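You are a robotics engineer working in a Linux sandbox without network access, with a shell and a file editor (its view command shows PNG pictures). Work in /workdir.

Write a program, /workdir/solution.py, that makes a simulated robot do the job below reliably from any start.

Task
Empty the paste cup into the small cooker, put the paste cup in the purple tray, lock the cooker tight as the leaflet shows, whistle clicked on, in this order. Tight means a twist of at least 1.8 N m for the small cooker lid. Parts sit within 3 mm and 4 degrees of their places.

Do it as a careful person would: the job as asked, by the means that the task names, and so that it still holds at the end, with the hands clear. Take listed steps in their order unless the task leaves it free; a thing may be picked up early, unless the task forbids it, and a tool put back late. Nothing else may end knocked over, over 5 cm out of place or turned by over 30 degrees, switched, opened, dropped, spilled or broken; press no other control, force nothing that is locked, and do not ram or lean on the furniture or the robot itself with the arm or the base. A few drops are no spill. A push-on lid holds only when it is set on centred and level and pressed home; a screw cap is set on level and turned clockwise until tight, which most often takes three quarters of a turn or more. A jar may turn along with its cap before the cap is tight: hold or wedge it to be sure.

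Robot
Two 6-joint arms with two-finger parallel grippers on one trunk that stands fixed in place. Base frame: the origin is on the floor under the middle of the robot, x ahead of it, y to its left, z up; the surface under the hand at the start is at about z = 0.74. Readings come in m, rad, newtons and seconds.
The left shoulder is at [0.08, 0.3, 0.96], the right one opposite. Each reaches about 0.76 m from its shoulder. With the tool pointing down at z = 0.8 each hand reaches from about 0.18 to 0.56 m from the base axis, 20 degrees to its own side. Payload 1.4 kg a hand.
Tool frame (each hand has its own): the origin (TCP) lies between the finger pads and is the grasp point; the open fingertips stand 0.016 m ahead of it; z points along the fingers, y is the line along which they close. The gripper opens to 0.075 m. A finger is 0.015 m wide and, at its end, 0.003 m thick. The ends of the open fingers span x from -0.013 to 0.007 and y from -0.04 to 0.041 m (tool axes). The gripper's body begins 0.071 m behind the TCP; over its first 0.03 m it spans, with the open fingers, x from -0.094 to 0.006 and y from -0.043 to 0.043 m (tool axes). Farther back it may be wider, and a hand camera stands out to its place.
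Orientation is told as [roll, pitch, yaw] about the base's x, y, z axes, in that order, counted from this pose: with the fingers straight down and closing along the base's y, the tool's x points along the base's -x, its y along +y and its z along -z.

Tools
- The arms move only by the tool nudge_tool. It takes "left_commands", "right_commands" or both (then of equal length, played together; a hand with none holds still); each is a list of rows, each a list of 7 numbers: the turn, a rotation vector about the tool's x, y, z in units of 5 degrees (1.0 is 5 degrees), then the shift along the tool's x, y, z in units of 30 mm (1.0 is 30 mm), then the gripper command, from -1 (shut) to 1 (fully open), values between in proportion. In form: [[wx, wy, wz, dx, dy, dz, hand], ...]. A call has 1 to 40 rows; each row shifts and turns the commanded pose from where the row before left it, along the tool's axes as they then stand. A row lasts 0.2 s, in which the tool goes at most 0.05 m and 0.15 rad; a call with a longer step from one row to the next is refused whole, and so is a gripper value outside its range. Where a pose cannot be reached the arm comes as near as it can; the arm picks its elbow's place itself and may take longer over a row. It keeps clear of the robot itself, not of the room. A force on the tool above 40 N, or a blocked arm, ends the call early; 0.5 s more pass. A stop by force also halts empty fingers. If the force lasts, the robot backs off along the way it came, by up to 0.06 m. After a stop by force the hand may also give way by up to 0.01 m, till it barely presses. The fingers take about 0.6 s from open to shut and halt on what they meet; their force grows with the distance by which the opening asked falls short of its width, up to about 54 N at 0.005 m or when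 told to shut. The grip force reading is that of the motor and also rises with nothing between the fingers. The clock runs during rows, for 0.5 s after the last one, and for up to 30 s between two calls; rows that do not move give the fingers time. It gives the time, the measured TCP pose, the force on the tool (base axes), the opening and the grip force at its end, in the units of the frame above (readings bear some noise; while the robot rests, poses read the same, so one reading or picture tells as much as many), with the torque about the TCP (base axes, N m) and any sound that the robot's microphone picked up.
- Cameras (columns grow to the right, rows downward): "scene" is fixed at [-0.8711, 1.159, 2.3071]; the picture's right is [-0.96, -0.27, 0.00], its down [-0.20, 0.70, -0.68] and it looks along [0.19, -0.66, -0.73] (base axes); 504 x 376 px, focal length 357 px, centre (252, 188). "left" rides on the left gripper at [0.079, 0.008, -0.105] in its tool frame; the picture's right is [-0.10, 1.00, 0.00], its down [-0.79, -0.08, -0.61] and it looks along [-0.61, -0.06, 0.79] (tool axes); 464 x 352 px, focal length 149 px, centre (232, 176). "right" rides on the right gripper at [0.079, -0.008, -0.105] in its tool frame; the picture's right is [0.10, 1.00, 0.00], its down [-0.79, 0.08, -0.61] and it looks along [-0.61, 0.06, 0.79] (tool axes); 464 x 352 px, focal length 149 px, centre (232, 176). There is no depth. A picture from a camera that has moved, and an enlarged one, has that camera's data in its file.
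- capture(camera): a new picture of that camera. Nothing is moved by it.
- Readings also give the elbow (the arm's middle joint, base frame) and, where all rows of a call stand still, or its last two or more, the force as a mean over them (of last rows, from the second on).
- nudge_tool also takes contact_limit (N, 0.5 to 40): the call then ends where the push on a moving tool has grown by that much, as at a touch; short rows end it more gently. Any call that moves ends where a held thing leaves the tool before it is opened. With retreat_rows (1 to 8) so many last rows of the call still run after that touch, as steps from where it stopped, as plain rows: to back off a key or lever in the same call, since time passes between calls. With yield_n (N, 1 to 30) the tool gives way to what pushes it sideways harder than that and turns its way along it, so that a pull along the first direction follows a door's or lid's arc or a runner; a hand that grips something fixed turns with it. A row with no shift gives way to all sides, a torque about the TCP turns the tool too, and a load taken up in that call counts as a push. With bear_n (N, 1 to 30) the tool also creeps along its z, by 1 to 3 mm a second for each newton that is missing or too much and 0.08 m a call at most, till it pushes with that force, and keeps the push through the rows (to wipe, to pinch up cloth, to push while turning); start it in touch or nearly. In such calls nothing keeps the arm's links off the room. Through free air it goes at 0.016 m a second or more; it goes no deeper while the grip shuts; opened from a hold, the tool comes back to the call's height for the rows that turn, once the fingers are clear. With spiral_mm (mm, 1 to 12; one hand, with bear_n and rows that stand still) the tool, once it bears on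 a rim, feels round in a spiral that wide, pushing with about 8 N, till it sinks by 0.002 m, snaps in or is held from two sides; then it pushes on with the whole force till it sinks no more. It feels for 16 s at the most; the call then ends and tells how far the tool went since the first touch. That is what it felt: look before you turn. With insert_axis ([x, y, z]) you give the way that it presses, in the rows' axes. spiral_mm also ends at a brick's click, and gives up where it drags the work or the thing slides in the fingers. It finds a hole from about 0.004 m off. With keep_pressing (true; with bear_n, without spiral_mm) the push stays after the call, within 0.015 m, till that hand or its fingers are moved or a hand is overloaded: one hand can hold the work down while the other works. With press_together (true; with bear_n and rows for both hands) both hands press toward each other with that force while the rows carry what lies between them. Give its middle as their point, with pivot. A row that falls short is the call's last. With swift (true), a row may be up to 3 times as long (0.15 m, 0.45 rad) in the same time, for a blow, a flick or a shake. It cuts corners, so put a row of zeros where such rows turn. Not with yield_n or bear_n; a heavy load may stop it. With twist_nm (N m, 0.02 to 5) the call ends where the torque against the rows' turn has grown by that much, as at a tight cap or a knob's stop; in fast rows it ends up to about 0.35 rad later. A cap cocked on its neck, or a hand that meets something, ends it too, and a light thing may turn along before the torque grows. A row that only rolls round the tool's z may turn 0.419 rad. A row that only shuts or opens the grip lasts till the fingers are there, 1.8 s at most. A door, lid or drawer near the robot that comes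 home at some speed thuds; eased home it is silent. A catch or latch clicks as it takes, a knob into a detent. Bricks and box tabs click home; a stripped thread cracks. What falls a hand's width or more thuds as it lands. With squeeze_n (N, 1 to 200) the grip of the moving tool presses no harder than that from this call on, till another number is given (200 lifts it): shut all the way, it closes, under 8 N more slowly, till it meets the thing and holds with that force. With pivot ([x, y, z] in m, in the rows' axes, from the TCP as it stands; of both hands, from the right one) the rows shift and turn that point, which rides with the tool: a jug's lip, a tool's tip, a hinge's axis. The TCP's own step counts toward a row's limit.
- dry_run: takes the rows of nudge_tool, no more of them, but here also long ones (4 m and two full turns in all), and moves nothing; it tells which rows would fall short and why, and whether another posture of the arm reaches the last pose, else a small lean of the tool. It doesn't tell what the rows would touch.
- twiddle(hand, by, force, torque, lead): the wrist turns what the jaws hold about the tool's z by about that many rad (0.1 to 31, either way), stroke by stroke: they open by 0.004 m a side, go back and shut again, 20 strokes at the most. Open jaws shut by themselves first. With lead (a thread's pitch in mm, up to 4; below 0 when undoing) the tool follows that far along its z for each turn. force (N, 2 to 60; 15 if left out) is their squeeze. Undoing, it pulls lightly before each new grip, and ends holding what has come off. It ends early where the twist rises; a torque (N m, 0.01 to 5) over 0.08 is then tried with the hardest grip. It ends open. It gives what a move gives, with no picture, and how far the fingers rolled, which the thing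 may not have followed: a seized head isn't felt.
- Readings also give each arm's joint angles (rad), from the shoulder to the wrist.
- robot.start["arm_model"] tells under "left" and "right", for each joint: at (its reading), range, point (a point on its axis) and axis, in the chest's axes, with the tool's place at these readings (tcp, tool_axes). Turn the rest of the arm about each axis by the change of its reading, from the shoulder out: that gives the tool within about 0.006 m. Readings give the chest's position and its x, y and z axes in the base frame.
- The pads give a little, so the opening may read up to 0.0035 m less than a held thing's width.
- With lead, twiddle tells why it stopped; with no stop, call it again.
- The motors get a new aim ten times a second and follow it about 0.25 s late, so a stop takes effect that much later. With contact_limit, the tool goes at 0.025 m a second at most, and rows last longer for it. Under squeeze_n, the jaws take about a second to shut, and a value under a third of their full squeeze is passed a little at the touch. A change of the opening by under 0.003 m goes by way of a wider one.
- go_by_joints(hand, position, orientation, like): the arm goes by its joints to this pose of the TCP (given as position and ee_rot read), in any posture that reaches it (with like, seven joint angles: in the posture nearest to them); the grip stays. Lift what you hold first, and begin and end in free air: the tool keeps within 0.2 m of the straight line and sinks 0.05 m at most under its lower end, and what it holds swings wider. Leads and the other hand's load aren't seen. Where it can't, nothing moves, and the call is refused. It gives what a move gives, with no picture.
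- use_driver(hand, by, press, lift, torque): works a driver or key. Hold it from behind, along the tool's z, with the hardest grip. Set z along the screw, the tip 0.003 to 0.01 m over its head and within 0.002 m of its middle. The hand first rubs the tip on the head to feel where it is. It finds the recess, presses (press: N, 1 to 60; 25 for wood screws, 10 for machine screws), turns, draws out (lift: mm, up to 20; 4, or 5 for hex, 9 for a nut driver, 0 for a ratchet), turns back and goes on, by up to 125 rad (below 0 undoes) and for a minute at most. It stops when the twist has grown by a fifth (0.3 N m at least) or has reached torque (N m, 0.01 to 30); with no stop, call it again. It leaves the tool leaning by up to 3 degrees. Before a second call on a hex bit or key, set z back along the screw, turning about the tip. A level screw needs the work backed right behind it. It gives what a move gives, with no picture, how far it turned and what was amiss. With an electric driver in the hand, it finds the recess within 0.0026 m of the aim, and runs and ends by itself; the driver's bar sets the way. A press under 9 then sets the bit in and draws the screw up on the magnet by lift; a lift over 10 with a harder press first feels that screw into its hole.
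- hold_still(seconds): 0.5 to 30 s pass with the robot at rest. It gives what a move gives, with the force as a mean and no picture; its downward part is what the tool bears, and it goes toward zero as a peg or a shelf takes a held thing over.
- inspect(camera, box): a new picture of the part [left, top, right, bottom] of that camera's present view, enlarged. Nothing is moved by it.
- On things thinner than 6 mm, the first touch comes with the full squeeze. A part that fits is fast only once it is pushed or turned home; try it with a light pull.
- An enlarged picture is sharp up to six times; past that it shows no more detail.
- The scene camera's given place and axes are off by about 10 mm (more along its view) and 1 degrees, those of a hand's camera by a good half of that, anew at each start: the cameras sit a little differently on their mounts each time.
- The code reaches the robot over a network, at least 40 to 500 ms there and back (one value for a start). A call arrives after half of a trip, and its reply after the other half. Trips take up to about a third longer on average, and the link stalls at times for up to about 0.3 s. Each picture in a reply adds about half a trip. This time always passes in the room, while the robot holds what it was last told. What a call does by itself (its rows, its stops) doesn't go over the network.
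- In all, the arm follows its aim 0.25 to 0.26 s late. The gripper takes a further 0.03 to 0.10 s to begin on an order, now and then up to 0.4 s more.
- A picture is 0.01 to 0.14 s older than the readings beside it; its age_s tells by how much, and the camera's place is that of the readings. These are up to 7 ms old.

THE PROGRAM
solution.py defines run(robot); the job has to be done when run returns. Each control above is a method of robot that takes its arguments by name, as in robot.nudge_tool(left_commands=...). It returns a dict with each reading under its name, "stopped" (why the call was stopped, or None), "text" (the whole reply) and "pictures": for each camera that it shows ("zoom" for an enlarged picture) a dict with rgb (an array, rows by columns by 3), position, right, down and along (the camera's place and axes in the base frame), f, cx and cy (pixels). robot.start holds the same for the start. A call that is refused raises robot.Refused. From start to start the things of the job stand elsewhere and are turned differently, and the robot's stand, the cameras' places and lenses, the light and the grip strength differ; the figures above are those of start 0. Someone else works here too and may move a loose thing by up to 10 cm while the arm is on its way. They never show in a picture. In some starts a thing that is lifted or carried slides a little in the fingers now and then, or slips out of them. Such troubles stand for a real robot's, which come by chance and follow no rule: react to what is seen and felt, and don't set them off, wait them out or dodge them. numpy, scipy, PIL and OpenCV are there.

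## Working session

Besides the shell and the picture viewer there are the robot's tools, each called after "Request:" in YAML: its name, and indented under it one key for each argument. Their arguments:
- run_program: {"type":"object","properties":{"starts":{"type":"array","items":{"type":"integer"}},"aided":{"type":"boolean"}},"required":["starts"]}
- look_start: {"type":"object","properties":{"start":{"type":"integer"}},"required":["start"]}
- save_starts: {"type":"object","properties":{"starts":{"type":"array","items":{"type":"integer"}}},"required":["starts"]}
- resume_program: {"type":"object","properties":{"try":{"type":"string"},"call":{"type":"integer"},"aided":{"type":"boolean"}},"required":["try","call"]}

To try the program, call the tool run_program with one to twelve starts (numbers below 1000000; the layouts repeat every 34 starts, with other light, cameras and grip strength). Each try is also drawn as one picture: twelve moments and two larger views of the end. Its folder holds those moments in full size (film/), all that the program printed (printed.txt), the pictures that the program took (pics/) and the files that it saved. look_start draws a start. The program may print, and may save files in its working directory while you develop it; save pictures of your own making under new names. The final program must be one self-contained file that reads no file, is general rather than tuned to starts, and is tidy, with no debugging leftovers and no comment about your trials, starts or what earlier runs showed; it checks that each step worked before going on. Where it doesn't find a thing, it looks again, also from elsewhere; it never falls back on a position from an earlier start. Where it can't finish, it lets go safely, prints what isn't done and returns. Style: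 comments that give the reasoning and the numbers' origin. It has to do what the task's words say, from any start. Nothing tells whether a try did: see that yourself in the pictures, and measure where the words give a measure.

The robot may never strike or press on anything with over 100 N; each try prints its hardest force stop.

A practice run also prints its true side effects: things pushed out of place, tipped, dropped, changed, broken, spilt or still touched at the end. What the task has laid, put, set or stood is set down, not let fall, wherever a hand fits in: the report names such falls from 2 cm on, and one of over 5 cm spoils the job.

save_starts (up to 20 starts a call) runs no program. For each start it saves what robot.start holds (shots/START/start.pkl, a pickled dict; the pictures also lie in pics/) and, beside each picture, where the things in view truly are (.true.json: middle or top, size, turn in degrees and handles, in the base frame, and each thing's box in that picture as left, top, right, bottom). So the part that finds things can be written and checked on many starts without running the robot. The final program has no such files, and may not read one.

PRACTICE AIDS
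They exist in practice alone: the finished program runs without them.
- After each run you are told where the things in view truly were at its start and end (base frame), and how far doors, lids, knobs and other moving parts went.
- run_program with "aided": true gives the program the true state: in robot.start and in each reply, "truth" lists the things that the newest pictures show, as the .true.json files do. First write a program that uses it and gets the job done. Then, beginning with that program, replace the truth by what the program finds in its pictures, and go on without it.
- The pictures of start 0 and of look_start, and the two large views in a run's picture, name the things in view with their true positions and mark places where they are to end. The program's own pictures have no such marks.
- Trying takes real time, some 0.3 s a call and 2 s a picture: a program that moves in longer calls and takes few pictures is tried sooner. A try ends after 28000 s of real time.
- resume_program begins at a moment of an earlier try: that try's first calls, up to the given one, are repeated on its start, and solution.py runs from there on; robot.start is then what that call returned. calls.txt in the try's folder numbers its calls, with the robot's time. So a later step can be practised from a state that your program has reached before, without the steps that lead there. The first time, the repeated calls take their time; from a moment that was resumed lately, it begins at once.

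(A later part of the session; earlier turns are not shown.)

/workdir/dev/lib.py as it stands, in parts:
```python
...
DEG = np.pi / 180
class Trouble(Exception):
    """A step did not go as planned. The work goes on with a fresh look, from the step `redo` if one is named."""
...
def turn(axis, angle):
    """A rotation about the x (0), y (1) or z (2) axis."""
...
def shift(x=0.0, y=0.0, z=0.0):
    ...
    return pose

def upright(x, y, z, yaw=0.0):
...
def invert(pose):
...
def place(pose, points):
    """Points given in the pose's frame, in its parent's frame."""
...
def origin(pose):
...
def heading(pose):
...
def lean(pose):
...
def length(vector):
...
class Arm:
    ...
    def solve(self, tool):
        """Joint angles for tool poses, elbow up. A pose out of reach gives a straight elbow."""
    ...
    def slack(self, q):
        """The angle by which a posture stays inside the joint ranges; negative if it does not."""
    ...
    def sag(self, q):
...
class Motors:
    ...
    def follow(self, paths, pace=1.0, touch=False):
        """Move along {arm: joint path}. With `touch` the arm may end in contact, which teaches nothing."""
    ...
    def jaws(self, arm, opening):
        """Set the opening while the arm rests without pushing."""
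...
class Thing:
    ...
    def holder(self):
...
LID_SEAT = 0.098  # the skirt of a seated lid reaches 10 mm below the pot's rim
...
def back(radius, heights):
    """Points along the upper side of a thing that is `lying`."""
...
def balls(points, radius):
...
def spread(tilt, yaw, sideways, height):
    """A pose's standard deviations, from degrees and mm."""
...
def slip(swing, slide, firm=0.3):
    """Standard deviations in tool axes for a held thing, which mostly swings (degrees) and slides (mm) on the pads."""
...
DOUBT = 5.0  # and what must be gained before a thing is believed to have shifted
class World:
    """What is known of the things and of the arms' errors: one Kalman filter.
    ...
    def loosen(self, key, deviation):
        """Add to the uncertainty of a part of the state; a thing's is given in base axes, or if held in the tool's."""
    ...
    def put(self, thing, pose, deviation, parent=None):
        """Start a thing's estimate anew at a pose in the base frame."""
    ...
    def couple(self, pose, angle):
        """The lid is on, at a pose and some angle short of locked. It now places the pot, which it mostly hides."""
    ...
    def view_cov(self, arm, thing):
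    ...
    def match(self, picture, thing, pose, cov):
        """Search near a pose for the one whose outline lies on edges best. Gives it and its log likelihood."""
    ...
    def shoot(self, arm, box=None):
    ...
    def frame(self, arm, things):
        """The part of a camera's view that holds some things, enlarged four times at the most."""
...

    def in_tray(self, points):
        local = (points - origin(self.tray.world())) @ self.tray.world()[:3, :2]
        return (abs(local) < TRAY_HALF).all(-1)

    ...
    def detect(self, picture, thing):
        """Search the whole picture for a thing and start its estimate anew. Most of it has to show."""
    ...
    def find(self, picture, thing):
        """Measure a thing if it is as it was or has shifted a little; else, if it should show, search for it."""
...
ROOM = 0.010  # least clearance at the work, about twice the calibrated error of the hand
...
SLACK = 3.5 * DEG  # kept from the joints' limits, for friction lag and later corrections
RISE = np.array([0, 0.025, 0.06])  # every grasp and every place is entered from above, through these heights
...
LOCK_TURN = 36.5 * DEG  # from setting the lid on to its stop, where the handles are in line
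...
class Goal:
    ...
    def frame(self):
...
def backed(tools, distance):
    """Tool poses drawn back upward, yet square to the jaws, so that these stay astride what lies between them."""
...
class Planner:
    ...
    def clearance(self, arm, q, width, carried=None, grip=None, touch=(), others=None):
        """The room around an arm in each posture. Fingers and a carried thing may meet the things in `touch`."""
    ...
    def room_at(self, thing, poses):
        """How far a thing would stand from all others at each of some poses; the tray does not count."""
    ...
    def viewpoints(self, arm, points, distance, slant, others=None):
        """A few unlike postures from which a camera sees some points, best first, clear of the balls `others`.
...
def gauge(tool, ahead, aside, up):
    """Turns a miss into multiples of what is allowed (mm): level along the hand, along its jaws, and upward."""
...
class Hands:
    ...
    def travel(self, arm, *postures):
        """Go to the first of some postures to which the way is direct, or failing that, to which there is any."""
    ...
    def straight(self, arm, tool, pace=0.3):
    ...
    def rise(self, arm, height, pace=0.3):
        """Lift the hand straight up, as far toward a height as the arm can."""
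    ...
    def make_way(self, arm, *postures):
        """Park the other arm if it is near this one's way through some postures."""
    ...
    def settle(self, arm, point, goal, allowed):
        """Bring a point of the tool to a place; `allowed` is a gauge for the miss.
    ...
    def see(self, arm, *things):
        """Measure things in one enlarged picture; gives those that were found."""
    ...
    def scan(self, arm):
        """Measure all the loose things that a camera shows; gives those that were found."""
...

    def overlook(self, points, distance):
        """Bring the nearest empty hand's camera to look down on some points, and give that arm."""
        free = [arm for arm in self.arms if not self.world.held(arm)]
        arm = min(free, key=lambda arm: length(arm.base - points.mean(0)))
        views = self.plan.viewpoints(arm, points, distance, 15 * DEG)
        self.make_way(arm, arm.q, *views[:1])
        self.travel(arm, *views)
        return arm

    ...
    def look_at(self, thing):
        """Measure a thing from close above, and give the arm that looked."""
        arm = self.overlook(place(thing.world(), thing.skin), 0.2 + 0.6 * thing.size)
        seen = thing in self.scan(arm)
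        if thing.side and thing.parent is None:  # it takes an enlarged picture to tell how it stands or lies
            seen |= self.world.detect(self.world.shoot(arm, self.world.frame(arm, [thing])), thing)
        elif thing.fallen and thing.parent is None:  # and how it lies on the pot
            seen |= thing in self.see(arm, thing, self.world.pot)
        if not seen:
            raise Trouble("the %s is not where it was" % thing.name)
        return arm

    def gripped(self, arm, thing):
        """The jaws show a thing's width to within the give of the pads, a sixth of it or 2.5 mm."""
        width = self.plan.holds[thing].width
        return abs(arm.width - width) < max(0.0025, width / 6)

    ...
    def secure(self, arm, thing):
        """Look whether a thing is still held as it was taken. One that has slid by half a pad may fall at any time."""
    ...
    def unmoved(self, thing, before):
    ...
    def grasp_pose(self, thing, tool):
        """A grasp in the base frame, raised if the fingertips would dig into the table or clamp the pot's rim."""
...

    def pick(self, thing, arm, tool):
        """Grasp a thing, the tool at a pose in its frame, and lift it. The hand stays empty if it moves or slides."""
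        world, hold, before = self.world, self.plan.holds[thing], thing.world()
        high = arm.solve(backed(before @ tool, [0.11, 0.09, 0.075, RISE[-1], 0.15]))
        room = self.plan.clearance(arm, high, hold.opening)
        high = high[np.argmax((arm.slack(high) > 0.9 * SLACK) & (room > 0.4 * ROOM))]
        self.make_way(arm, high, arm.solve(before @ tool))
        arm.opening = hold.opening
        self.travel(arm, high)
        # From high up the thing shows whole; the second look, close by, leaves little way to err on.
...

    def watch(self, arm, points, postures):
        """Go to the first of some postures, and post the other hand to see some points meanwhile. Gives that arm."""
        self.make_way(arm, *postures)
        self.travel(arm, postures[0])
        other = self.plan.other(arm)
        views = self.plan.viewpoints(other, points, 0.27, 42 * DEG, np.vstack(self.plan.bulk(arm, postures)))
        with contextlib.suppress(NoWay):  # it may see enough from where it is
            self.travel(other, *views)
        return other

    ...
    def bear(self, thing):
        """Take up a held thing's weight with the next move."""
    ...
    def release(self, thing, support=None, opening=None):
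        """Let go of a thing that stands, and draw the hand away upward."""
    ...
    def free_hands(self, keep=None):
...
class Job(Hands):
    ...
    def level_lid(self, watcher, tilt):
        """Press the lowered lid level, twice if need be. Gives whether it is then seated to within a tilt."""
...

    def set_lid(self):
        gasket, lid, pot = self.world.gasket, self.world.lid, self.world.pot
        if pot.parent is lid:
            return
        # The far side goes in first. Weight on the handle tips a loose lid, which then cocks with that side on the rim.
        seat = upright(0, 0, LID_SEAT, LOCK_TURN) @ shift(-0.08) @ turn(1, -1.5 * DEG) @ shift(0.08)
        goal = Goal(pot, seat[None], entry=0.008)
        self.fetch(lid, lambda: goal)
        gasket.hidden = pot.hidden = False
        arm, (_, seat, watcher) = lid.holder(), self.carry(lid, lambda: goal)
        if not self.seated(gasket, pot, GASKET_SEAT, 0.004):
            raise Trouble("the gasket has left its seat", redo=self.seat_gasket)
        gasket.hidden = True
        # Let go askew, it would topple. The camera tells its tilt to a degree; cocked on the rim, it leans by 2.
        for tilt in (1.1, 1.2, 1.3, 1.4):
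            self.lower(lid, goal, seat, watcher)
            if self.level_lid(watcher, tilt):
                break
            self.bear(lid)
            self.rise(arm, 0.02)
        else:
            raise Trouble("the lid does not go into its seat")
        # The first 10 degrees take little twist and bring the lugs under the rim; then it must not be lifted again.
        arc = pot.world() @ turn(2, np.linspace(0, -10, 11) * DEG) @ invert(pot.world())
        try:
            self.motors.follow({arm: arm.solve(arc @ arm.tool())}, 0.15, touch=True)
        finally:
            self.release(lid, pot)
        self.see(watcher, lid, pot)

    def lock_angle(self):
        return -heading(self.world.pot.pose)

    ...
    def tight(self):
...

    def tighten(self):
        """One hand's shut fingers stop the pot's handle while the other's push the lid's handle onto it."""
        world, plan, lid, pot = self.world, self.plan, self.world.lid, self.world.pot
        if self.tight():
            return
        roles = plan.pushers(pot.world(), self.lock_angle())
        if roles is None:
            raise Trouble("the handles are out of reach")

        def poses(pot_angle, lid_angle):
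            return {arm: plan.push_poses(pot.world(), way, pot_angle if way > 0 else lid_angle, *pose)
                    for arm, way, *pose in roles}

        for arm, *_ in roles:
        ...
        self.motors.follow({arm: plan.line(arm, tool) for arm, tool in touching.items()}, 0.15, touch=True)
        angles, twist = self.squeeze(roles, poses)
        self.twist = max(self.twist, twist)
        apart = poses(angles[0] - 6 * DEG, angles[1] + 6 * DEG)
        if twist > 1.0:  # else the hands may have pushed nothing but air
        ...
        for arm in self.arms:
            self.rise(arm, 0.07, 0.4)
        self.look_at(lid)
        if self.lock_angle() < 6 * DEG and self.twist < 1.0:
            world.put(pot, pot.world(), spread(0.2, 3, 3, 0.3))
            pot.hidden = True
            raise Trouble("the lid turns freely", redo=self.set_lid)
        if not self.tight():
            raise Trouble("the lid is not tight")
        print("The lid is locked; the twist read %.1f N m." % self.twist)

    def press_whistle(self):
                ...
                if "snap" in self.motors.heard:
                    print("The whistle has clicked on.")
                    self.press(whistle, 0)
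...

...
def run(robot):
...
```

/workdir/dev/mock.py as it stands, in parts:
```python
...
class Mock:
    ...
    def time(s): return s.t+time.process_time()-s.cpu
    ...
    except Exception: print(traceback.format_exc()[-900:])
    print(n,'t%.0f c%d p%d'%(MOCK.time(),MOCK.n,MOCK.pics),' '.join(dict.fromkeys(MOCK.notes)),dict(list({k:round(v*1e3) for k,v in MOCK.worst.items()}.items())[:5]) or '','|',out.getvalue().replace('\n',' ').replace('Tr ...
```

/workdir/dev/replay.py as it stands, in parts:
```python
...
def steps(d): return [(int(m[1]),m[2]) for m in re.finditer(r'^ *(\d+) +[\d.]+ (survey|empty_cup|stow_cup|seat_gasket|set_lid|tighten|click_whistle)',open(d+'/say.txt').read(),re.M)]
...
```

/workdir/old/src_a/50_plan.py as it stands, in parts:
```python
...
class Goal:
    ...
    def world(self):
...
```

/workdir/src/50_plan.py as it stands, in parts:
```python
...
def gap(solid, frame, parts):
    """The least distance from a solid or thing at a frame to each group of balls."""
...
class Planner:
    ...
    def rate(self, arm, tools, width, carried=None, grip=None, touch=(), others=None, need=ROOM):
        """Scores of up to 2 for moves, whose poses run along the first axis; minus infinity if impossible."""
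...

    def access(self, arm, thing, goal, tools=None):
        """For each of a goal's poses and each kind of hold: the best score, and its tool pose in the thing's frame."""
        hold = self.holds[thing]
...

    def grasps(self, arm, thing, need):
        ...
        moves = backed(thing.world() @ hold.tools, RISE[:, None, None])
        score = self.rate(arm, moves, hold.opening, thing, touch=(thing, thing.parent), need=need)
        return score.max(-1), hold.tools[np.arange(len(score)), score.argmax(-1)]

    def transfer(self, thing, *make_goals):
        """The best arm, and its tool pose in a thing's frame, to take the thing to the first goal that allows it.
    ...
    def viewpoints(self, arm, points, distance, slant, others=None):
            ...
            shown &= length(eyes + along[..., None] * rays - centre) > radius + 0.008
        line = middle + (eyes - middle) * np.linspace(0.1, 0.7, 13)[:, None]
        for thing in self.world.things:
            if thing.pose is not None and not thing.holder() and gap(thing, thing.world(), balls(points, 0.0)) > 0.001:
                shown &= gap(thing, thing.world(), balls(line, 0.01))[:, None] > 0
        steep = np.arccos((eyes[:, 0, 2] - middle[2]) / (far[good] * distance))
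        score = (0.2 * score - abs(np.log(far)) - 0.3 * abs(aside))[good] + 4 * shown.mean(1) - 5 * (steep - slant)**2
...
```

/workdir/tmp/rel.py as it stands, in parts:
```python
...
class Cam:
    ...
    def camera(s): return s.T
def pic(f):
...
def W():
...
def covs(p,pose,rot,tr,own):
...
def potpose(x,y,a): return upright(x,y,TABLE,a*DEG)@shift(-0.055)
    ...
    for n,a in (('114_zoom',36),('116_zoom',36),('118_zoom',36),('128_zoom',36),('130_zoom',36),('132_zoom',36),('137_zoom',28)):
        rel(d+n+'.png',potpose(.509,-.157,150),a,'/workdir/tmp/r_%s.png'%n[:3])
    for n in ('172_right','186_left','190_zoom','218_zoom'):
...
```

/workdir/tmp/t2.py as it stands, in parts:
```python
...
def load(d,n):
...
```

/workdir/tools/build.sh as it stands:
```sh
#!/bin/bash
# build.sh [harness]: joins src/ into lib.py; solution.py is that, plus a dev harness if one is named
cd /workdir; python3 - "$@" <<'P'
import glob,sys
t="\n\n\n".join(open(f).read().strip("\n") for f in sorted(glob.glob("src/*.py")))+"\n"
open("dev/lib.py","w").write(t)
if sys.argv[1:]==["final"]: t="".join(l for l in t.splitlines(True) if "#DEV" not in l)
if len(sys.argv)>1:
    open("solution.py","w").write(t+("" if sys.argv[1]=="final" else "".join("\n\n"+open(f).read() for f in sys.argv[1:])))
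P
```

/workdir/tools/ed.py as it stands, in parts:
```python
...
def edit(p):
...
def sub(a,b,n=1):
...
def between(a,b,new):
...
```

```bash
cd /workdir && for f in runs/04[0-4]_*/say.txt; do echo -n "$(basename $(dirname $f)): "; grep -h "SEATED.* lid" $f | awk '{printf "%s %s up%s t%s | ", substr($4,1,1), $6, $8, $10}'; echo; done | cut -c1-230; cat dev/dv.py | cut -c1-200
```

```text
040_start10: 
041_start15: T (-0.1,0.7) up0.5 t0.3 | 
041_start17: T (0.2,-0.3) up-0.6 t0.6 | 
041_start19: F (2.1,0.1) up2.0 t0.9 | T (0.3,-0.4) up0.6 t0.2 | 
041_start20: T (-1.1,2.4) up-1.6 t0.2 | 
041_start21: T (-0.4,1.6) up0.2 t0.5 | 
041_start23: T (-0.3,1.3) up1.0 t0.6 | 
041_start24: T (0.2,1.9) up-0.6 t0.8 | 
041_start25: F (-0.3,1.3) up2.4 t2.0 | T (-2.2,1.2) up0.1 t0.2 | 
041_start26: F (0.5,-1.2) up2.0 t2.3 | F (0.7,-1.0) up-0.7 t1.0 | F (0.2,-1.0) up1.5 t1.5 | F (1.1,-1.6) up-0.7 t1.0 | T (0.8,-0.5) up0.1 t0.9 | 
041_start27: T (1.4,2.0) up1.0 t0.6 | 
041_start28: T (-0.3,1.0) up0.3 t0.7 | 
041_start29: T (-1.1,1.3) up0.1 t0.4 | 
042_start0: 
042_start10: T (-0.6,0.8) up-0.3 t0.1 | 
042_start30: 
042_start31: 
042_start32: 
042_start33: 
042_start4: 
042_start7: 
043_start0: 
043_start10: T (-1.2,1.0) up0.4 t0.6 | 
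043_start30: T (0.7,0.1) up-0.3 t0.6 | 
043_start31: F (-1.3,1.0) up2.4 t1.7 | T (-0.6,0.9) up-0.4 t0.4 | 
043_start32: T (-1.0,0.2) up-0.7 t0.4 | 
043_start33: 
043_start4: F (-3.3,-0.5) up0.3 t2.8 | T (-3.2,-0.1) up-3.4 t0.3 | 
043_start7: 
044_start100: T (-1.2,-0.7) up-0.4 t0.5 | 
044_start101: T (1.4,-0.0) up1.6 t1.0 | 
044_start69: T (-1.2,-0.6) up0.3 t0.2 | 
044_start70: T (-0.1,1.2) up0.5 t0.6 | 
044_start71: F (2.5,1.1) up1.7 t1.5 | T (1.5,1.5) up0.9 t0.6 | 
044_start73: F (2.1,-1.2) up3.4 t1.2 | T (0.5,-1.9) up2.0 t0.2 | 
044_start77: F (1.6,1.9) up1.6 t1.9 | T (-1.0,0.2) up-0.1 t0.2 | 
044_start80: T (-0.4,1.5) up0.5 t0.8 | 
044_start82: T (0.7,-1.5) up-1.2 t0.2 | 
044_start90: T (-1.1,0.0) up0.4 t0.7 | 
044_start98: F (3.8,1.4) up1.4 t1.2 | T (2.8,0.3) up0.1 t0.3 | 
044_start99: T (-1.2,1.7) up-0.4 t0.5 | 
"offline helpers"
import sys,pickle,time; sys.path[:0]=['/workdir/dev','/workdir/tools']
from lib import *
import lib
from mont import mont
np.set_printoptions(precision=4,suppress=True,linewidth=200)
wrap=lambda a:(a+np.pi)%(2*np.pi)-np.pi
NAMES={'tray':'purple tray','lid':'small cooker lid','pot':'small cooker','cup':'paste cup','gasket':'gasket','whistle':'red-topped whistle','leaflet':'leaflet'}
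def true_pose(truth,name):
    o=truth.get(NAMES.get(name))
    if o is None: return None
    a=o['yaw']*DEG; off={'pot':0.054,'lid':0.0625}.get(name,0); x,y=o['centre'][0]-off*np.cos(a),o['centre'][1]-off*np.sin(a)
    if name=='leaflet': return upright(x-0.0965,y,.74,0)
    return upright(x,y,o['foot_top_z'][0],a if name in('pot','lid','tray') else 0)
class Fake:
    def __init__(s,start): s.start=start; s.e=None
    def capture(s,**k): return {'pictures':{'x':s.e['cam']}}
    inspect=capture
def load(d):
    L=pickle.load(open(d+'/log.pkl','rb'))
    if isinstance(L,list): L=dict(log=L,start=pickle.load(open('/workdir/shots/%s/start.pkl'%d.split('start')[1],'rb')))
    L['start'].setdefault('pictures',None)
    F=Fake(L['start']); M=Motors(F); return L['log'],F,M,World(M)
def at(F,M,e): F.e=e; M.take({**e['r'],'text':''})
def dots(im,px,col,s,r=1.0):
    for u,v in px:
        if abs(u)<3000 and abs(v)<3000: cv2.circle(im,(int(round((u*s-.5)*16)),int(round((v*s-.5)*16))),int(r*16),col,-1,cv2.LINE_AA,4)
def overlay(W,pic,rgb,things,s=2,mask=True):
    im=cv2.resize(rgb,None,fx=s,fy=s,interpolation=cv2.INTER_CUBIC)
    if mask:
        m=cv2.resize(np.isinf(pic.free).astype(np.uint8),None,fx=s,fy=s,interpolation=cv2.INTER_NEAREST); im[cv2.morphologyEx(m,cv2.MORPH_GRADIENT,np.ones((2,2)))>0]=(0,255,255)
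    for t in things:
        if t.pose is None or not t.edges: continue
        rows,_=W.visible(pic,t,t.world())
        if len(rows): dots(im,pic.project(invert(pic.arm.camera())@t.world(),rows[:,:3])[0],(0,255,0),s)
    return im
def err(t,truth):
    T=true_pose(truth,t.name)
    if t.pose is None or T is None: return '-'
    P=t.world(); d=(origin(P)-origin(T))*1e3; a=wrap(heading(P)-heading(T))/DEG
    if t.name=='tray': a=(a+90)%180-90
    return '%s(%.1f,%.1f,%.1f%s)'%(t.name[:3],*d,',%.1f'%a if t.turns else '')
```

```bash
cd /workdir && cat tools/ed.py && PYTHONPATH=tools python3 - <<'EOF'
from ed import *
edit('40')
sub('''    def in_tray(self, points):
''','''    def unlevelled(self, picture, thing):
        """The pose of a thing that is believed level, or a tilted one if that fits clearly better."""
        pose, cov = thing.world(), self.view_cov(picture.arm, thing)
        tilted, score = self.match(picture, thing, pose, cov + np.diag(spread(3, 0, 0, 4)**2))
        return tilted if score > self.match(picture, thing, pose, cov)[1] + DOUBT else pose

    def in_tray(self, points):
''')
edit('50')
sub('''        score = self.rate(arm, moves, hold.opening, thing, touch=(thing, thing.parent), need=need)
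''','''        score = self.rate(arm, moves, hold.opening, thing, touch=(thing, thing.parent), need=need)
        if thing.side:  # a neighbour may hide so small a thing from the hand's camera
            score -= 0.8 * ~self.in_sight(origin(moves[1] @ arm.mount), place(thing.world(), thing.skin))
''')
sub('''    def access(self, arm, thing, goal, tools=None):
''','''    def in_sight(self, eyes, points):
        """Whether the middle of some points shows from each of some places, past the things apart from them."""
        middle = (points.min(0) + points.max(0)) / 2
        line = balls(middle + (eyes[..., None, :] - middle) * np.linspace(0.1, 0.7, 13)[:, None], 0.01)
        return np.all([(gap(thing, thing.world(), line) > 0) | (gap(thing, thing.world(), balls(points, 0.0)) < 0.001)
                       for thing in self.world.things if thing.pose is not None and not thing.holder()], axis=0)

    def access(self, arm, thing, goal, tools=None):
''')
between('''        line = middle + (eyes - middle) * np.linspace(0.1, 0.7, 13)[:, None]
''','''        steep = np.arccos(''','''        shown &= self.in_sight(eyes, points)
''')
EOF
grep -n "in_sight(eyes" -B4 -A3 src/50_plan.py
```

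```text
s=path=None
def edit(p):
    global s,path
    import glob
    path=glob.glob('/workdir/src/%s*'%p)[0] if '/' not in p else p; s=open(path).read()
def sub(a,b,n=1):
    global s
    assert s.count(a)==n,(s.count(a),a); s=s.replace(a,b); open(path,'w').write(s)
def between(a,b,new):
    global s
    assert s.count(a)==1,(s.count(a),a)
    i=s.index(a); j=s.index(b,i) if b else len(s); s=s[:i]+new+s[j:]; open(path,'w').write(s)
374-        rays = points - eyes
375-        for *centre, radius in () if others is None else others[others[:, 3] > 0.005]:
376-            along = np.clip(((centre - eyes) * rays).sum(-1) / length(rays)**2, 0, 1)
377-            shown &= length(eyes + along[..., None] * rays - centre) > radius + 0.008
378:        shown &= self.in_sight(eyes, points)
379-        steep = np.arccos((eyes[:, 0, 2] - middle[2]) / (far[good] * distance))
380-        score = (0.2 * score - abs(np.log(far)) - 0.3 * abs(aside))[good] + 4 * shown.mean(1) - 5 * (steep - slant)**2
381-        postures, order = [], np.argsort(-score)
```

```bash
cd /workdir && PYTHONPATH=tools python3 - <<'EOF'
from ed import *
edit('60')
between('''    def pick(self, thing, arm, tool):
''','''    def watch(self''','''    def grasp(self, thing, arm, tool):
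        """Go straight down to a tool pose in a thing's frame, and shut the jaws on it."""
        pose = self.grasp_pose(thing, tool)
        thing.handled = True
        self.straight(arm, pose)
        if length(origin(arm.tool() - pose)) > 0.012:  # friction alone leaves it up to 9 mm off
            arm.snags.append(arm.q)
            raise Trouble("something is in the way of the hand")
        self.settle(arm, np.zeros(3), origin(pose), gauge(pose, *self.plan.holds[thing].allowed))
        self.motors.jaws(arm, 0.0)
        if not self.gripped(arm, thing):
            raise Trouble("the grasp has missed the %s" % thing.name)
        # Shutting centres the thing between the pads; otherwise it stays as it stood.
        grip = invert(arm.tool()) @ thing.world()
        grip = shift(y=-(grip @ tool)[1, 3]) @ grip
        self.world.put(thing, arm.tool() @ grip, slip(1.8, 1, firm=0.6), arm)
        thing.taken = origin(invert(grip))

    def pick(self, thing, arm, tool):
        """Grasp a thing, the tool at a pose in its frame, and lift it. The hand stays empty if it moves or slides."""
        world, hold, before = self.world, self.plan.holds[thing], thing.world()
        high = arm.solve(backed(before @ tool, [0.11, 0.09, 0.075, RISE[-1], 0.15]))
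        room = self.plan.clearance(arm, high, hold.opening)
        high = high[np.argmax((arm.slack(high) > 0.9 * SLACK) & (room > 0.4 * ROOM))]
        self.make_way(arm, high, arm.solve(before @ tool))
        arm.opening = hold.opening
        self.travel(arm, high)
        # From high up the thing shows whole; the second look, 3 cm over its top, leaves little way to err on.
        height = place(before, thing.skin)[:, 2].max() - origin(before @ tool)[2] + 0.03
        for close in (False, True):
            covered = thing.side and not self.plan.in_sight(origin(arm.camera()), place(thing.world(), thing.skin))
            if thing not in (self.see(arm, thing) if close else self.scan(arm)) and not covered:
                raise Trouble("the %s is not where it was" % thing.name)
            if not self.unmoved(thing, before):
                return self.rise(arm, 0.04 * close)
            if not close:
                self.straight(arm, backed(self.grasp_pose(thing, tool), height))
        self.grasp(thing, arm, tool)
        self.bear(thing)
        world.loosen((arm, "joints"), 0.2 * abs(arm.sag(arm.q)))  # the links bend a little too, which no motor reads
        self.rise(arm, RISE[-1], 0.25)
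        if not self.secure(arm, thing):
            self.free_hands()

''')
edit('70')
sub('''    def set_lid(self):
''','''    def turn_lid(self, angle):
        arm, axis = self.world.lid.holder(), self.world.pot.world()
        swing = axis @ turn(2, np.linspace(0, angle, 11)) @ invert(axis)
        self.motors.follow({arm: arm.solve(swing @ arm.tool())}, 0.15, touch=True)

    def engage_lid(self, watcher):
        """Start the seated lid on its turn and let go. Gives whether it lies level; if not, it is turned back."""
        world, lid, pot = self.world, self.world.lid, self.world.pot
        arm, tool = lid.holder(), invert(lid.pose)
        # The first 10 degrees take little twist and bring the lugs under the rim; then it must not be lifted.
        try:
            self.turn_lid(-10 * DEG)
        finally:
            self.release(lid, pot)
        picture = world.shoot(watcher, world.frame(watcher, [lid, pot]))
        pose = world.unlevelled(picture, lid)
        level = lean(pose) < 3 * DEG  # with a lug on top of the rim, it leans by 5
        if not level:
            world.put(pot, pot.world(), spread(0.2, 3, 3, 0.3))
            world.put(lid, pose, spread(2, 2, 3, 3))
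        for thing in (lid, pot):
            world.find(picture, thing)
        if not level:
            self.grasp(lid, arm, tool)
            self.turn_lid(LOCK_TURN - heading(invert(pot.world()) @ lid.world()))
        return level

    def set_lid(self):
''')
between('''            if self.level_lid(watcher, tilt):
''','''    def lock_angle(self):''','''            if self.level_lid(watcher, tilt) and self.engage_lid(watcher):
                return
            self.bear(lid)
            self.rise(arm, 0.02)
        raise Trouble("the lid does not go into its seat")

''')
sub('''    def tighten(self):
        """One hand's shut fingers stop the pot's handle while the other's push the lid's handle onto it."""
        world, plan, lid, pot = self.world, self.plan, self.world.lid, self.world.pot
        if self.tight():
            return
''','''    def close_handles(self):
        """One hand's shut fingers stop the pot's handle while the other's push the lid's handle onto it."""
        world, plan, pot = self.world, self.plan, self.world.pot
''')
sub('''            self.rise(arm, 0.07, 0.4)
        self.look_at(lid)
''','''            self.rise(arm, 0.07, 0.4)

    def tighten(self):
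        world, lid, pot = self.world, self.world.lid, self.world.pot
        if not self.tight():
            self.close_handles()
            self.look_at(lid)
''')
EOF
tools/build.sh; awk 'length>120 && !/#DEV/' src/*.py
cat > tmp/t8.py <<'EOF'
import sys,glob,re; sys.path[:0]=['/workdir/tmp','/workdir/dev']
from t2 import *
for d in sorted(glob.glob('/workdir/runs/04[134]_*')):
    try: st=[n for n,s in steps(d) if s=='tighten']
    except Exception: continue
    if not st: continue
    try: M,W,P=load(d.split('/')[-1],st[0])
    except Exception as e: print(d,repr(e)); continue
    L=pickle.load(open(d+'/log.pkl','rb')); e=[x for x in L['log'] if x['n']<=st[0]][-1]
    M.robot.e=e; arm=M.arms[e['h']=='right']; pic=W.shoot(arm); p0=W.lid.world(); a0=-heading(W.pot.pose); o=[]
    for k in range(4):
        W.couple(p0@upright(*W.random.normal(size=2)*.002,0,W.random.normal()*2*DEG),a0); cov=W.view_cov(arm,W.lid)
        t,s=W.match(pic,W.lid,W.lid.world(),cov+np.diag(spread(3,0,0,4)**2)); s0=W.match(pic,W.lid,W.lid.world(),cov)[1]
        o.append('%.1f(%+.0f)'%(lean(t)/DEG,s-s0))
    print(d[-12:],'%.0f'%s0,*o)
EOF
OMP_NUM_THREADS=1 python3 tmp/t8.py
cat > tmp/t9.py <<'EOF'
import sys; sys.path[:0]=['/workdir/tmp']
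from rel import *
p=pic('/workdir/runs/046_start206/pics/137_zoom.png'); w=W(); pot=potpose(.509,-.157,150); w.pot.pose=pot; w.lid.pose=pot@upright(0,0,LID_SEAT,27*DEG)
for rot,tr,own in ((2.5,7,spread(0,2,1,0)),(1,3,spread(.5,1,1,1)),(.5,2,spread(.5,1,1,1))):
    best=max((w.match(p,w.pot,pot,covs(p,pot,rot,tr,own)) for _ in range(3)),key=lambda x:x[1]); p.arm.T=pot@invert(best[0])@p.arm.T
for k in range(16):
    w.lid.pose=pot@upright(*w.random.normal(size=2)*.002,LID_SEAT,(27+2*w.random.normal())*DEG); cov=covs(p,w.lid.pose,.3,1,spread(.3,3,4,.5))
    t,s=w.match(p,w.lid,w.lid.pose,cov+np.diag(spread(3,0,0,4)**2)); s0=w.match(p,w.lid,w.lid.pose,cov)[1]
    print('%.1f(%.0f%+.0f)'%(lean(t)/DEG,s0,s-s0),end=' ')
EOF
OMP_NUM_THREADS=1 python3 tmp/t9.py
```

```text
/041_start15 36 0.3(+1) 0.3(+0) 0.3(+1) 0.3(+0)
/041_start17 28 0.6(+1) 0.6(+1) 0.6(+1) 0.6(+1)
/041_start19 35 0.3(+1) 0.3(+1) 0.3(+1) 0.3(+0)
/041_start20 37 0.3(+0) 0.3(+0) 0.3(+0) 0.3(+0)
/041_start21 38 0.4(+0) 0.4(+1) 0.4(+0) 0.4(+1)
/041_start23 32 0.3(+0) 0.3(+0) 0.3(-0) 0.3(+0)
/041_start24 37 0.2(+1) 0.2(+1) 0.2(+0) 0.2(+0)
/041_start25 28 0.4(+0) 0.5(+1) 0.5(+1) 0.4(+1)
/041_start26 26 0.4(+0) 0.3(-0) 0.9(-1) 0.3(-0)
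/041_start27 34 0.3(+1) 0.4(+1) 0.3(+1) 0.3(-0)
/041_start28 30 0.2(+0) 0.3(+0) 0.3(+1) 0.3(+0)
/041_start29 36 0.4(+1) 0.5(+1) 0.4(+0) 0.5(+1)
044_start100 27 0.2(+1) 0.2(+1) 0.2(+1) 0.3(+1)
044_start101 40 0.4(+0) 0.4(+1) 0.4(+0) 0.4(+0)
/044_start69 30 0.2(+1) 0.2(-0) 0.2(+1) 0.3(+1)
/044_start70 30 0.3(+1) 0.3(+0) 0.3(+0) 0.3(+0)
/044_start71 30 0.6(+1) 0.5(+1) 0.5(+1) 0.5(+1)
/044_start73 41 0.1(+1) 0.1(+1) 0.1(+1) 0.1(+1)
/044_start77 38 0.2(+0) 0.2(+0) 0.2(+1) 0.2(+0)
/044_start80 32 0.3(+1) 0.3(+1) 0.3(+1) 0.3(+1)
/044_start82 34 0.2(-0) 0.3(-0) 0.2(+0) 0.2(-0)
/044_start90 32 0.6(+1) 0.7(+2) 0.6(+1) 0.6(+2)
/044_start98 35 0.6(+1) 0.5(+1) 0.5(+1) 0.6(+1)
/044_start99 36 0.5(+1) 0.5(+1) 0.4(+1) 0.5(+1)
4.9(15+8) 4.9(15+8) 4.9(14+8) 4.8(15+7) 4.9(14+9) 5.0(14+9) 4.6(17+6) 4.6(16+6) 5.0(14+8) 5.0(15+8) 4.7(15+8) 5.0(14+9) 5.0(15+8) 4.9(15+7) 4.7(15+8) 4.9(13+9) 
```

```bash
cd /workdir && PYTHONPATH=tools python3 - <<'EOF'
from ed import *
edit('40')
sub("cov)[1] + DOUBT else pose","cov)[1] + DOUBT / 2 else pose")
edit('70')
sub("level = lean(pose) < 3 * DEG  # with a lug on top of the rim, it leans by 5","level = lean(pose) < 2.5 * DEG  # with a lug on top of the rim, it leans by 5")
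EOF
tools/build.sh
cat > tmp/t10.py <<'EOF'
import sys; sys.path[:0]=['/workdir/dev']
import mock
from mock import *
def go(n,setup):
    mock.MOCK=M=Mock(n,False); setup(M); out=io.StringIO()
    try:
        with contextlib.redirect_stdout(out): lib.run(M)
    except Exception: print(traceback.format_exc()[-900:])
    print(n,'t%.0f c%d'%(M.time(),M.n),' '.join(dict.fromkeys(M.notes)),{k:round(v*1e3) for k,v in M.worst.items()} or '','|',out.getvalue().replace('\n',' '),flush=True)
def cock(M):
    left=[1]
    World.unlevelled=lambda W,p,t: t.world()@turn(1,5*DEG*(left.pop() if left else 0))
def near(dist,ang=None):
    def setup(M):
        World.unlevelled=lambda W,p,t:t.world()
        def disturb(a):
            v,W=M.T['whistle'],M.W
            if M.done or W.lid.parent is not W.pot or a.width<.01 or length(origin(a.tool())-origin(v.world()))>0.09: return
            for _ in range(2000):
                b=M.rng.uniform(0,7) if ang is None else ang*DEG
                p=upright(*(origin(W.cup.world())[:2]+dist*np.array([np.cos(b),np.sin(b)])),v.pose[2,3],0)
                if gap(W.tray,W.tray.world(),balls(place(p,v.skin),0.))>.003 and W.in_tray(origin(p)) and M.P.room_at(v,p[None])[0]>.002: v.pose=p; M.notes.append('moved %d'%(b/DEG)); break
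            M.done=True
        M.done=False; M.disturb=disturb
    return setup
if sys.argv[1]=='c':
    for n in (2,32): go(n,cock)
    go(0,near(.067,35))
    for n in (4,6,8,10): go(n,near(.06))
else:
    for n in (1,3,5,7,9,11,13): go(n,near(.06))
EOF
(OMP_NUM_THREADS=1 timeout 500 python3 tmp/t10.py c > tmp/a.txt 2>&1 &  OMP_NUM_THREADS=1 timeout 500 python3 tmp/t10.py w > tmp/b.txt 2>&1; wait); cat tmp/a.txt tmp/b.txt | sed 's/The lid is locked; the twist read 2.7 N m.//; s/The whistle has clicked on. //; s/Trouble: //g'
```

```text
2 t369 c144 C31 g0.5 l1.5/26.1 l2.9/26.1 w2.0 {84: -15, 86: -14, 99: -14, 101: -1} |  All steps are done. 
32 t396 c165 C32 g0.0 L74 l3.0/25.0 l2.6/25.6 w2.5  |  All steps are done. 
0 t369 c151 C32 g0.7 l3.1/26.2 moved 35 w2.6  |  the whistle is not where it was. All steps are done. 
4 t362 c151 C32 g1.1 l2.4/26.7 moved 391 w2.3  |  the whistle is not where it was. All steps are done. 
6 t428 c175 C32 g1.7 L79 l2.8/26.9 moved 199 w3.0 {107: -3} |  the whistle is not where it was. All steps are done. 
8 t433 c185 C32 g0.8 L83 l3.0/26.2 moved 273 whistle fell 10 w2.1  |  the whistle is not where it was. All steps are done. 
10 t435 c186 C31 g1.1 L82 l2.5/26.3 moved 32 w1.2  |  the whistle is not where it was. All steps are done. 
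1 t447 c185 C33 C55 g2.2 L100 l3.3/25.2 moved 252 w2.5  |  the whistle is not where it was. All steps are done. 
3 t516 c204 C32 C54 g0.9 L99 l3.7/26.5 moved 278 W168 w2.4  |  the whistle is not where it was. All steps are done. 
5 t361 c144 C32 g0.6 l2.7/25.7 moved 30 w1.4  |  the whistle is not where it was. All steps are done. 
7 t366 c149 C32 g1.2 l1.6/26.2 moved 224 w1.6  |  the whistle is not where it was. All steps are done. 
9 t483 c194 C32 G55 g0.2 l2.6/26.7 moved 393 W156 w1.7  |  the whistle is not where it was. All steps are done. 
11 t355 c143 C31 g0.8 l2.6/26.6 moved 368 whistle fell 10 w2.2  |  the whistle is not where it was. All steps are done. 
13 t463 c182 C32 g0.5 L76 l2.4/26.6 moved 265 W144 w0.8  |  the whistle is not where it was. All steps are done. 
```

```bash
cd /workdir && for s in 212 213; do awk '{printf "%s", substr($4,1,1)}' runs/046_start$s/calls.txt; echo; ls runs/046_start$s/pics | grep png | sed 's/.png//' | tr '\n' ' '; echo; done
```

```text
iinccncncncninnnninnnnicnnnnnninnnciinnnnnnnciincninnnninnciinnnnnnncninnnnncncncncninnninncinniinnnniinnnincninnnnncinnnnnncnncninnnnnnncinnininininnninnnnndndndndndndndndndndndndndnnnnncnnnnnncncncncninnnninnncinniinnnniiniinnnnnnnnnncncinn
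000_left 000_right 000_scene 001_zoom 002_zoom 004_right 005_left 008_right 010_left 013_right 015_zoom 022_zoom 029_zoom 030_left 041_zoom 046_left 047_zoom 048_zoom 059_left 060_zoom 061_zoom 064_left 066_zoom 072_zoom 076_right 077_zoom 078_zoom 088_right 090_zoom 097_right 100_left 102_right 104_right 107_zoom 111_zoom 115_left 116_zoom 119_zoom 120_zoom 126_zoom 127_zoom 131_zoom 134_right 136_zoom 143_left 144_zoom 152_right 156_right 158_zoom 167_left 168_zoom 171_zoom 173_zoom 175_zoom 178_zoom 182_zoom 220_right 228_right 230_left 233_right 235_left 237_zoom 242_zoom 247_right 248_zoom 251_zoom 252_zoom 257_zoom 258_zoom 260_zoom 261_zoom 273_right 275_left 276_zoom 
iinccncninnnninnnicnnnnnninnnciinnnnnnnciincninnnninnciinnnnnncnncninnninnciniinnnincninnnnncncninnnnncinninininnninnnnnndndndndndndndndndndndndndndnnnnncncninnnninnciinnnnnncinncninnnnninncinnniinnnnnnnncncinn
000_left 000_right 000_scene 001_zoom 002_zoom 004_right 005_left 008_right 010_zoom 017_zoom 023_zoom 024_left 035_zoom 041_left 042_zoom 044_zoom 054_left 055_zoom 056_zoom 059_left 061_zoom 067_zoom 071_right 072_zoom 073_zoom 082_left 086_right 088_zoom 093_zoom 097_left 098_zoom 100_zoom 101_zoom 106_zoom 108_right 111_zoom 118_right 120_right 122_zoom 130_left 131_zoom 134_zoom 136_zoom 138_zoom 143_zoom 185_right 187_left 190_zoom 195_zoom 199_right 200_zoom 201_zoom 208_left 209_zoom 213_right 215_zoom 221_zoom 225_left 226_zoom 230_zoom 231_zoom 241_right 243_left 244_zoom 
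```

```bash
cd /workdir && A=runs/046_start212/pics; B=runs/046_start213/pics; python3 tools/mont.py tmp/m.png 4 0.85 $A/066_zoom.png $A/072_zoom.png $A/088_right.png $A/090_zoom.png $A/220_right.png $A/228_right.png $A/233_right.png $A/273_right.png $B/106_zoom.png $B/108_right.png $B/111_zoom.png $B/185_right.png  $B/086_right.png $B/088_zoom.png $B/187_left.png runs/046_start204/pics/201_right.png
```

```text
(no output)
```

View /workdir/tmp/m.png

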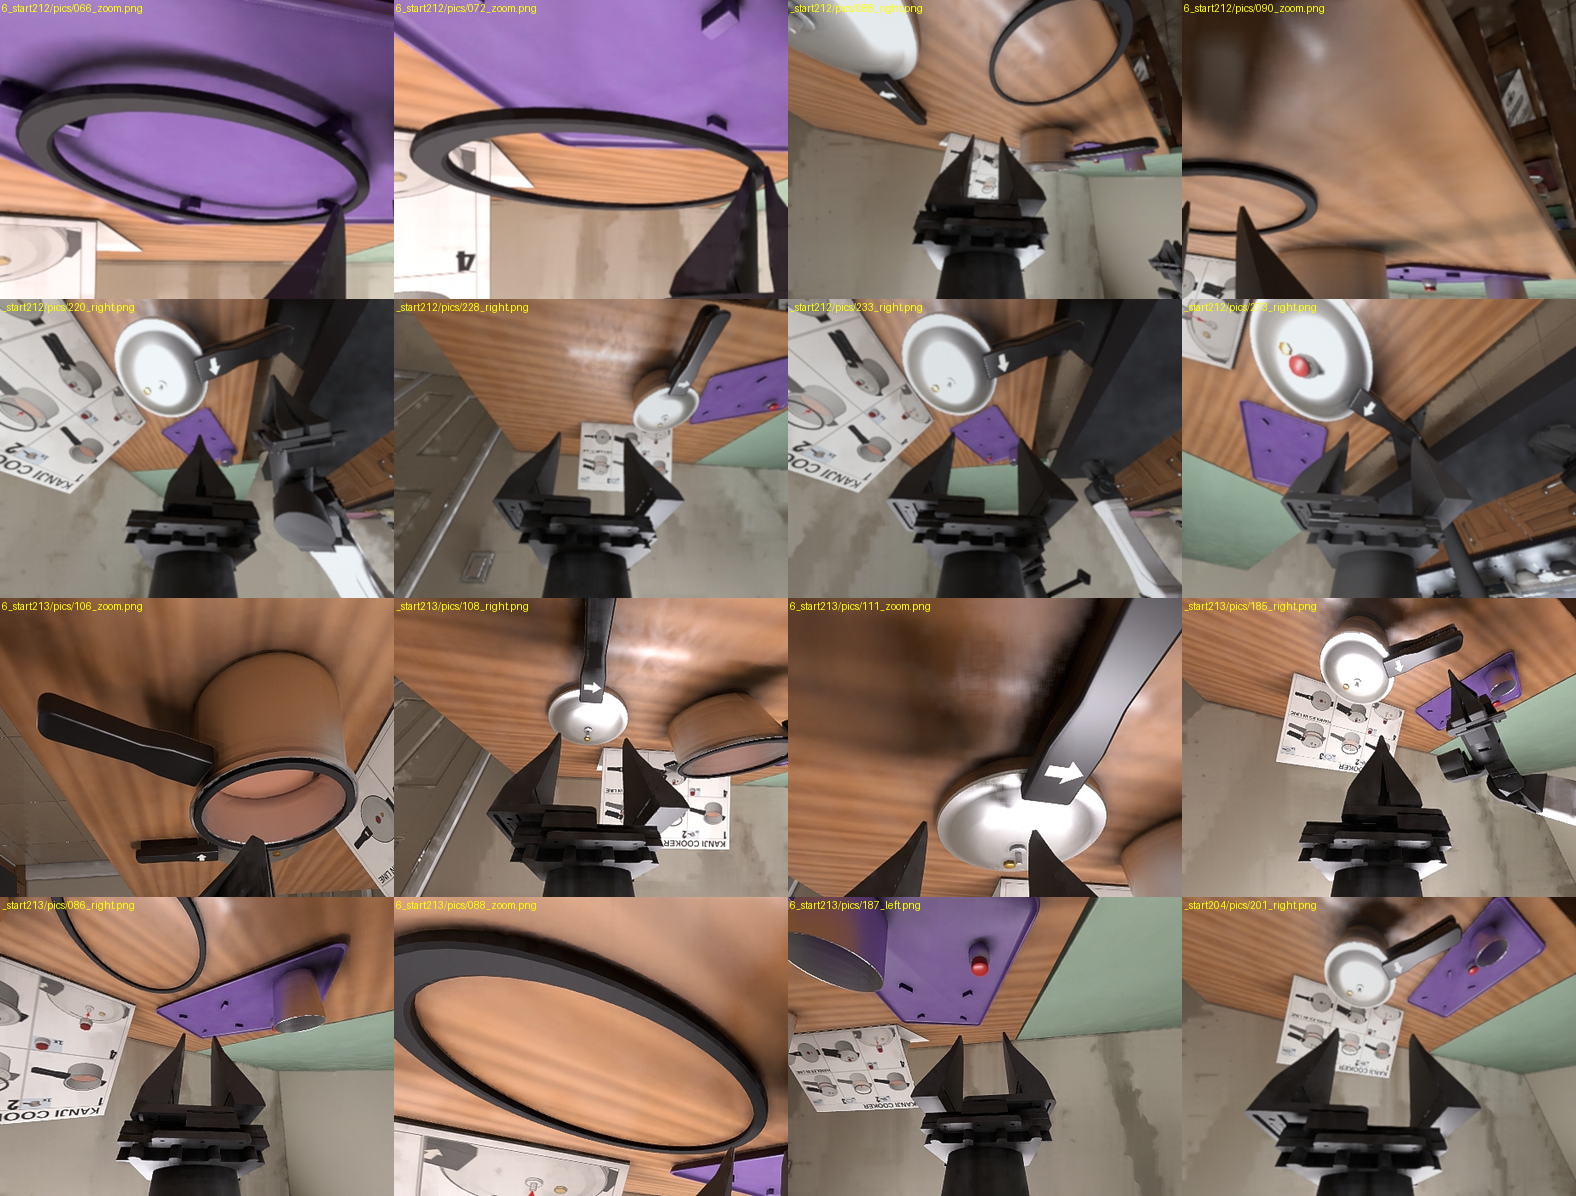

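```bash
cd /workdir && PYTHONPATH=tools python3 - <<'EOF'
from ed import *
edit('60')
sub('''    def overlook(self, points, distance):
        """Bring the nearest empty hand's camera to look down on some points, and give that arm."""
''','''    def overlook(self, points, distance, skip=0):
        """Bring the nearest empty hand's camera over some points, skipping some of the best views. Gives that arm."""
''')
sub("views = self.plan.viewpoints(arm, points, distance, 15 * DEG)\n","views = self.plan.viewpoints(arm, points, distance, 15 * DEG)[skip:]\n")
between('''        arm = self.overlook(place(thing.world(), thing.skin), 0.2 + 0.6 * thing.size)
''','''    def gripped(''','''        for skip in (0, 2):  # glare or a dark background may spoil one view
            arm = self.overlook(place(thing.world(), thing.skin), 0.2 + 0.6 * thing.size, skip)
            seen = thing in self.scan(arm)
            if thing.side and thing.parent is None:  # it takes an enlarged picture to tell how it stands or lies
                seen |= self.world.detect(self.world.shoot(arm, self.world.frame(arm, [thing])), thing)
            elif thing.fallen and thing.parent is None:  # and how it lies on the pot
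                seen |= thing in self.see(arm, thing, self.world.pot)
            if seen:
                return arm
        raise Trouble("the %s is not where it was" % thing.name)

''')
EOF
F=""; for s in 202 205 210 211; do F="$F $(ls runs/046_start$s/pics/*.png | tail -3 | head -2)"; done; ls runs/046_start211/pics | grep png | sed 's/.png//' | tr '\n' ' '; awk '{printf "%s", substr($4,1,1)}' runs/046_start211/calls.txt; echo;  awk '{printf "%s", substr($4,1,1)}' runs/046_start210/calls.txt; python3 tools/mont.py tmp/m.png 4 0.85 $F
```

```text
000_left 000_right 000_scene 001_zoom 002_zoom 004_right 005_left 008_right 010_left 014_left 017_zoom 022_zoom 028_zoom 029_right 040_zoom 044_right 045_zoom 046_zoom 056_left 057_zoom 058_zoom 061_left 063_zoom 069_zoom 075_right 076_zoom 080_zoom 081_zoom 084_zoom 085_zoom 089_zoom 092_right 094_zoom 103_left 109_left 113_left 114_zoom 124_right 126_zoom 140_right 142_right 144_zoom 151_zoom 154_left 155_zoom 157_zoom 158_zoom 161_zoom 162_zoom 166_zoom 168_right 170_zoom 177_left 178_zoom 185_zoom 187_zoom 189_zoom 191_zoom 193_zoom 198_zoom 241_right 244_left 246_zoom 250_zoom 255_right 256_zoom 258_zoom 259_zoom 262_zoom 263_zoom 265_zoom 266_zoom 276_right 278_left 279_zoom iinccncncnncninnninnnicnnnnnninnciinnnnnnciincninnnninnncinnniiniinnnincninnnnnncnnnncnncinnnnnnncninnnnnnnnnnncncninnnnninnciniiniinnnincninnnnncinnnnninininininnninnnnnndndndndndndndndndndndndndndndnnnnncncninnninnnciniinniiniinnnnnnnncncinn
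iinccnncninnninnnicnnnnnninnciinnnnnnciinncninnninnciniiniinnnincninnnnncinnnnnncnncninnnnnnnnncncncncncncninnnnncinninininnninnnnnnnnndndndndndndndndndndndndndndndnnnnncnnnnncncnnnnndndndndndndnnnnnncncninnninnncinniiniinnnnnnnnnncncinn
```

View /workdir/tmp/m.png

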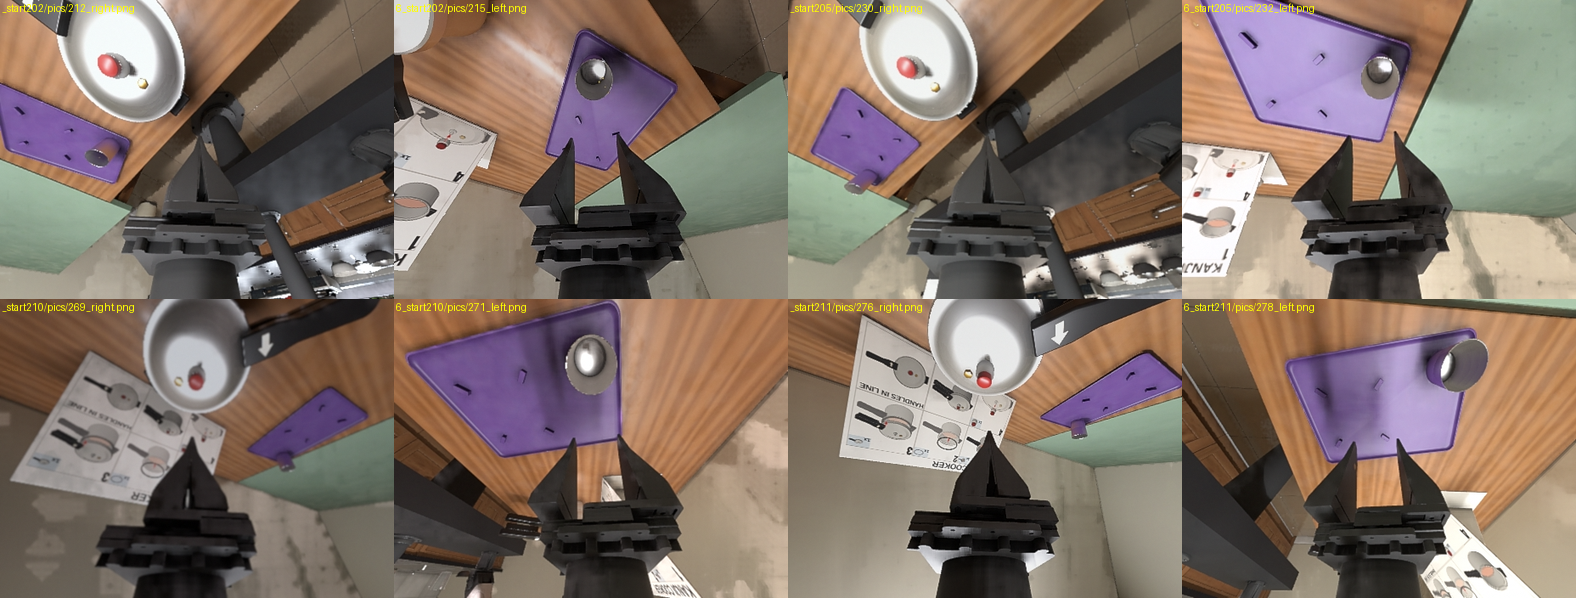

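```bash
cd /workdir && A=runs/046_start211/pics; B=runs/046_start210/pics; ls $B | grep png | sed 's/.png//' | tr '\n' ' '; python3 tools/mont.py tmp/m.png 4 0.85 $A/089_zoom.png $A/103_left.png $A/109_left.png $A/113_left.png $A/114_zoom.png $A/124_right.png $A/126_zoom.png $A/140_right.png $A/142_right.png $A/144_zoom.png $A/166_zoom.png $A/168_right.png $(ls $B/*.png | sed -n '50,53p')
```

```text
000_left 000_right 000_scene 001_zoom 002_zoom 004_right 005_left 009_left 012_zoom 017_zoom 022_zoom 023_right 034_zoom 038_right 039_zoom 040_zoom 050_left 051_zoom 052_zoom 056_left 059_zoom 064_zoom 068_right 069_zoom 072_zoom 073_zoom 075_zoom 076_zoom 081_zoom 083_right 086_zoom 093_left 094_zoom 102_right 106_right 108_zoom 120_right 123_right 125_right 127_right 129_right 132_right 134_zoom 141_left 142_zoom 145_zoom 147_zoom 150_zoom 154_zoom 202_right 208_right 211_right 236_right 238_left 240_zoom 244_zoom 249_right 250_zoom 253_zoom 254_zoom 256_zoom 257_zoom 269_right 271_left 272_zoom 
```

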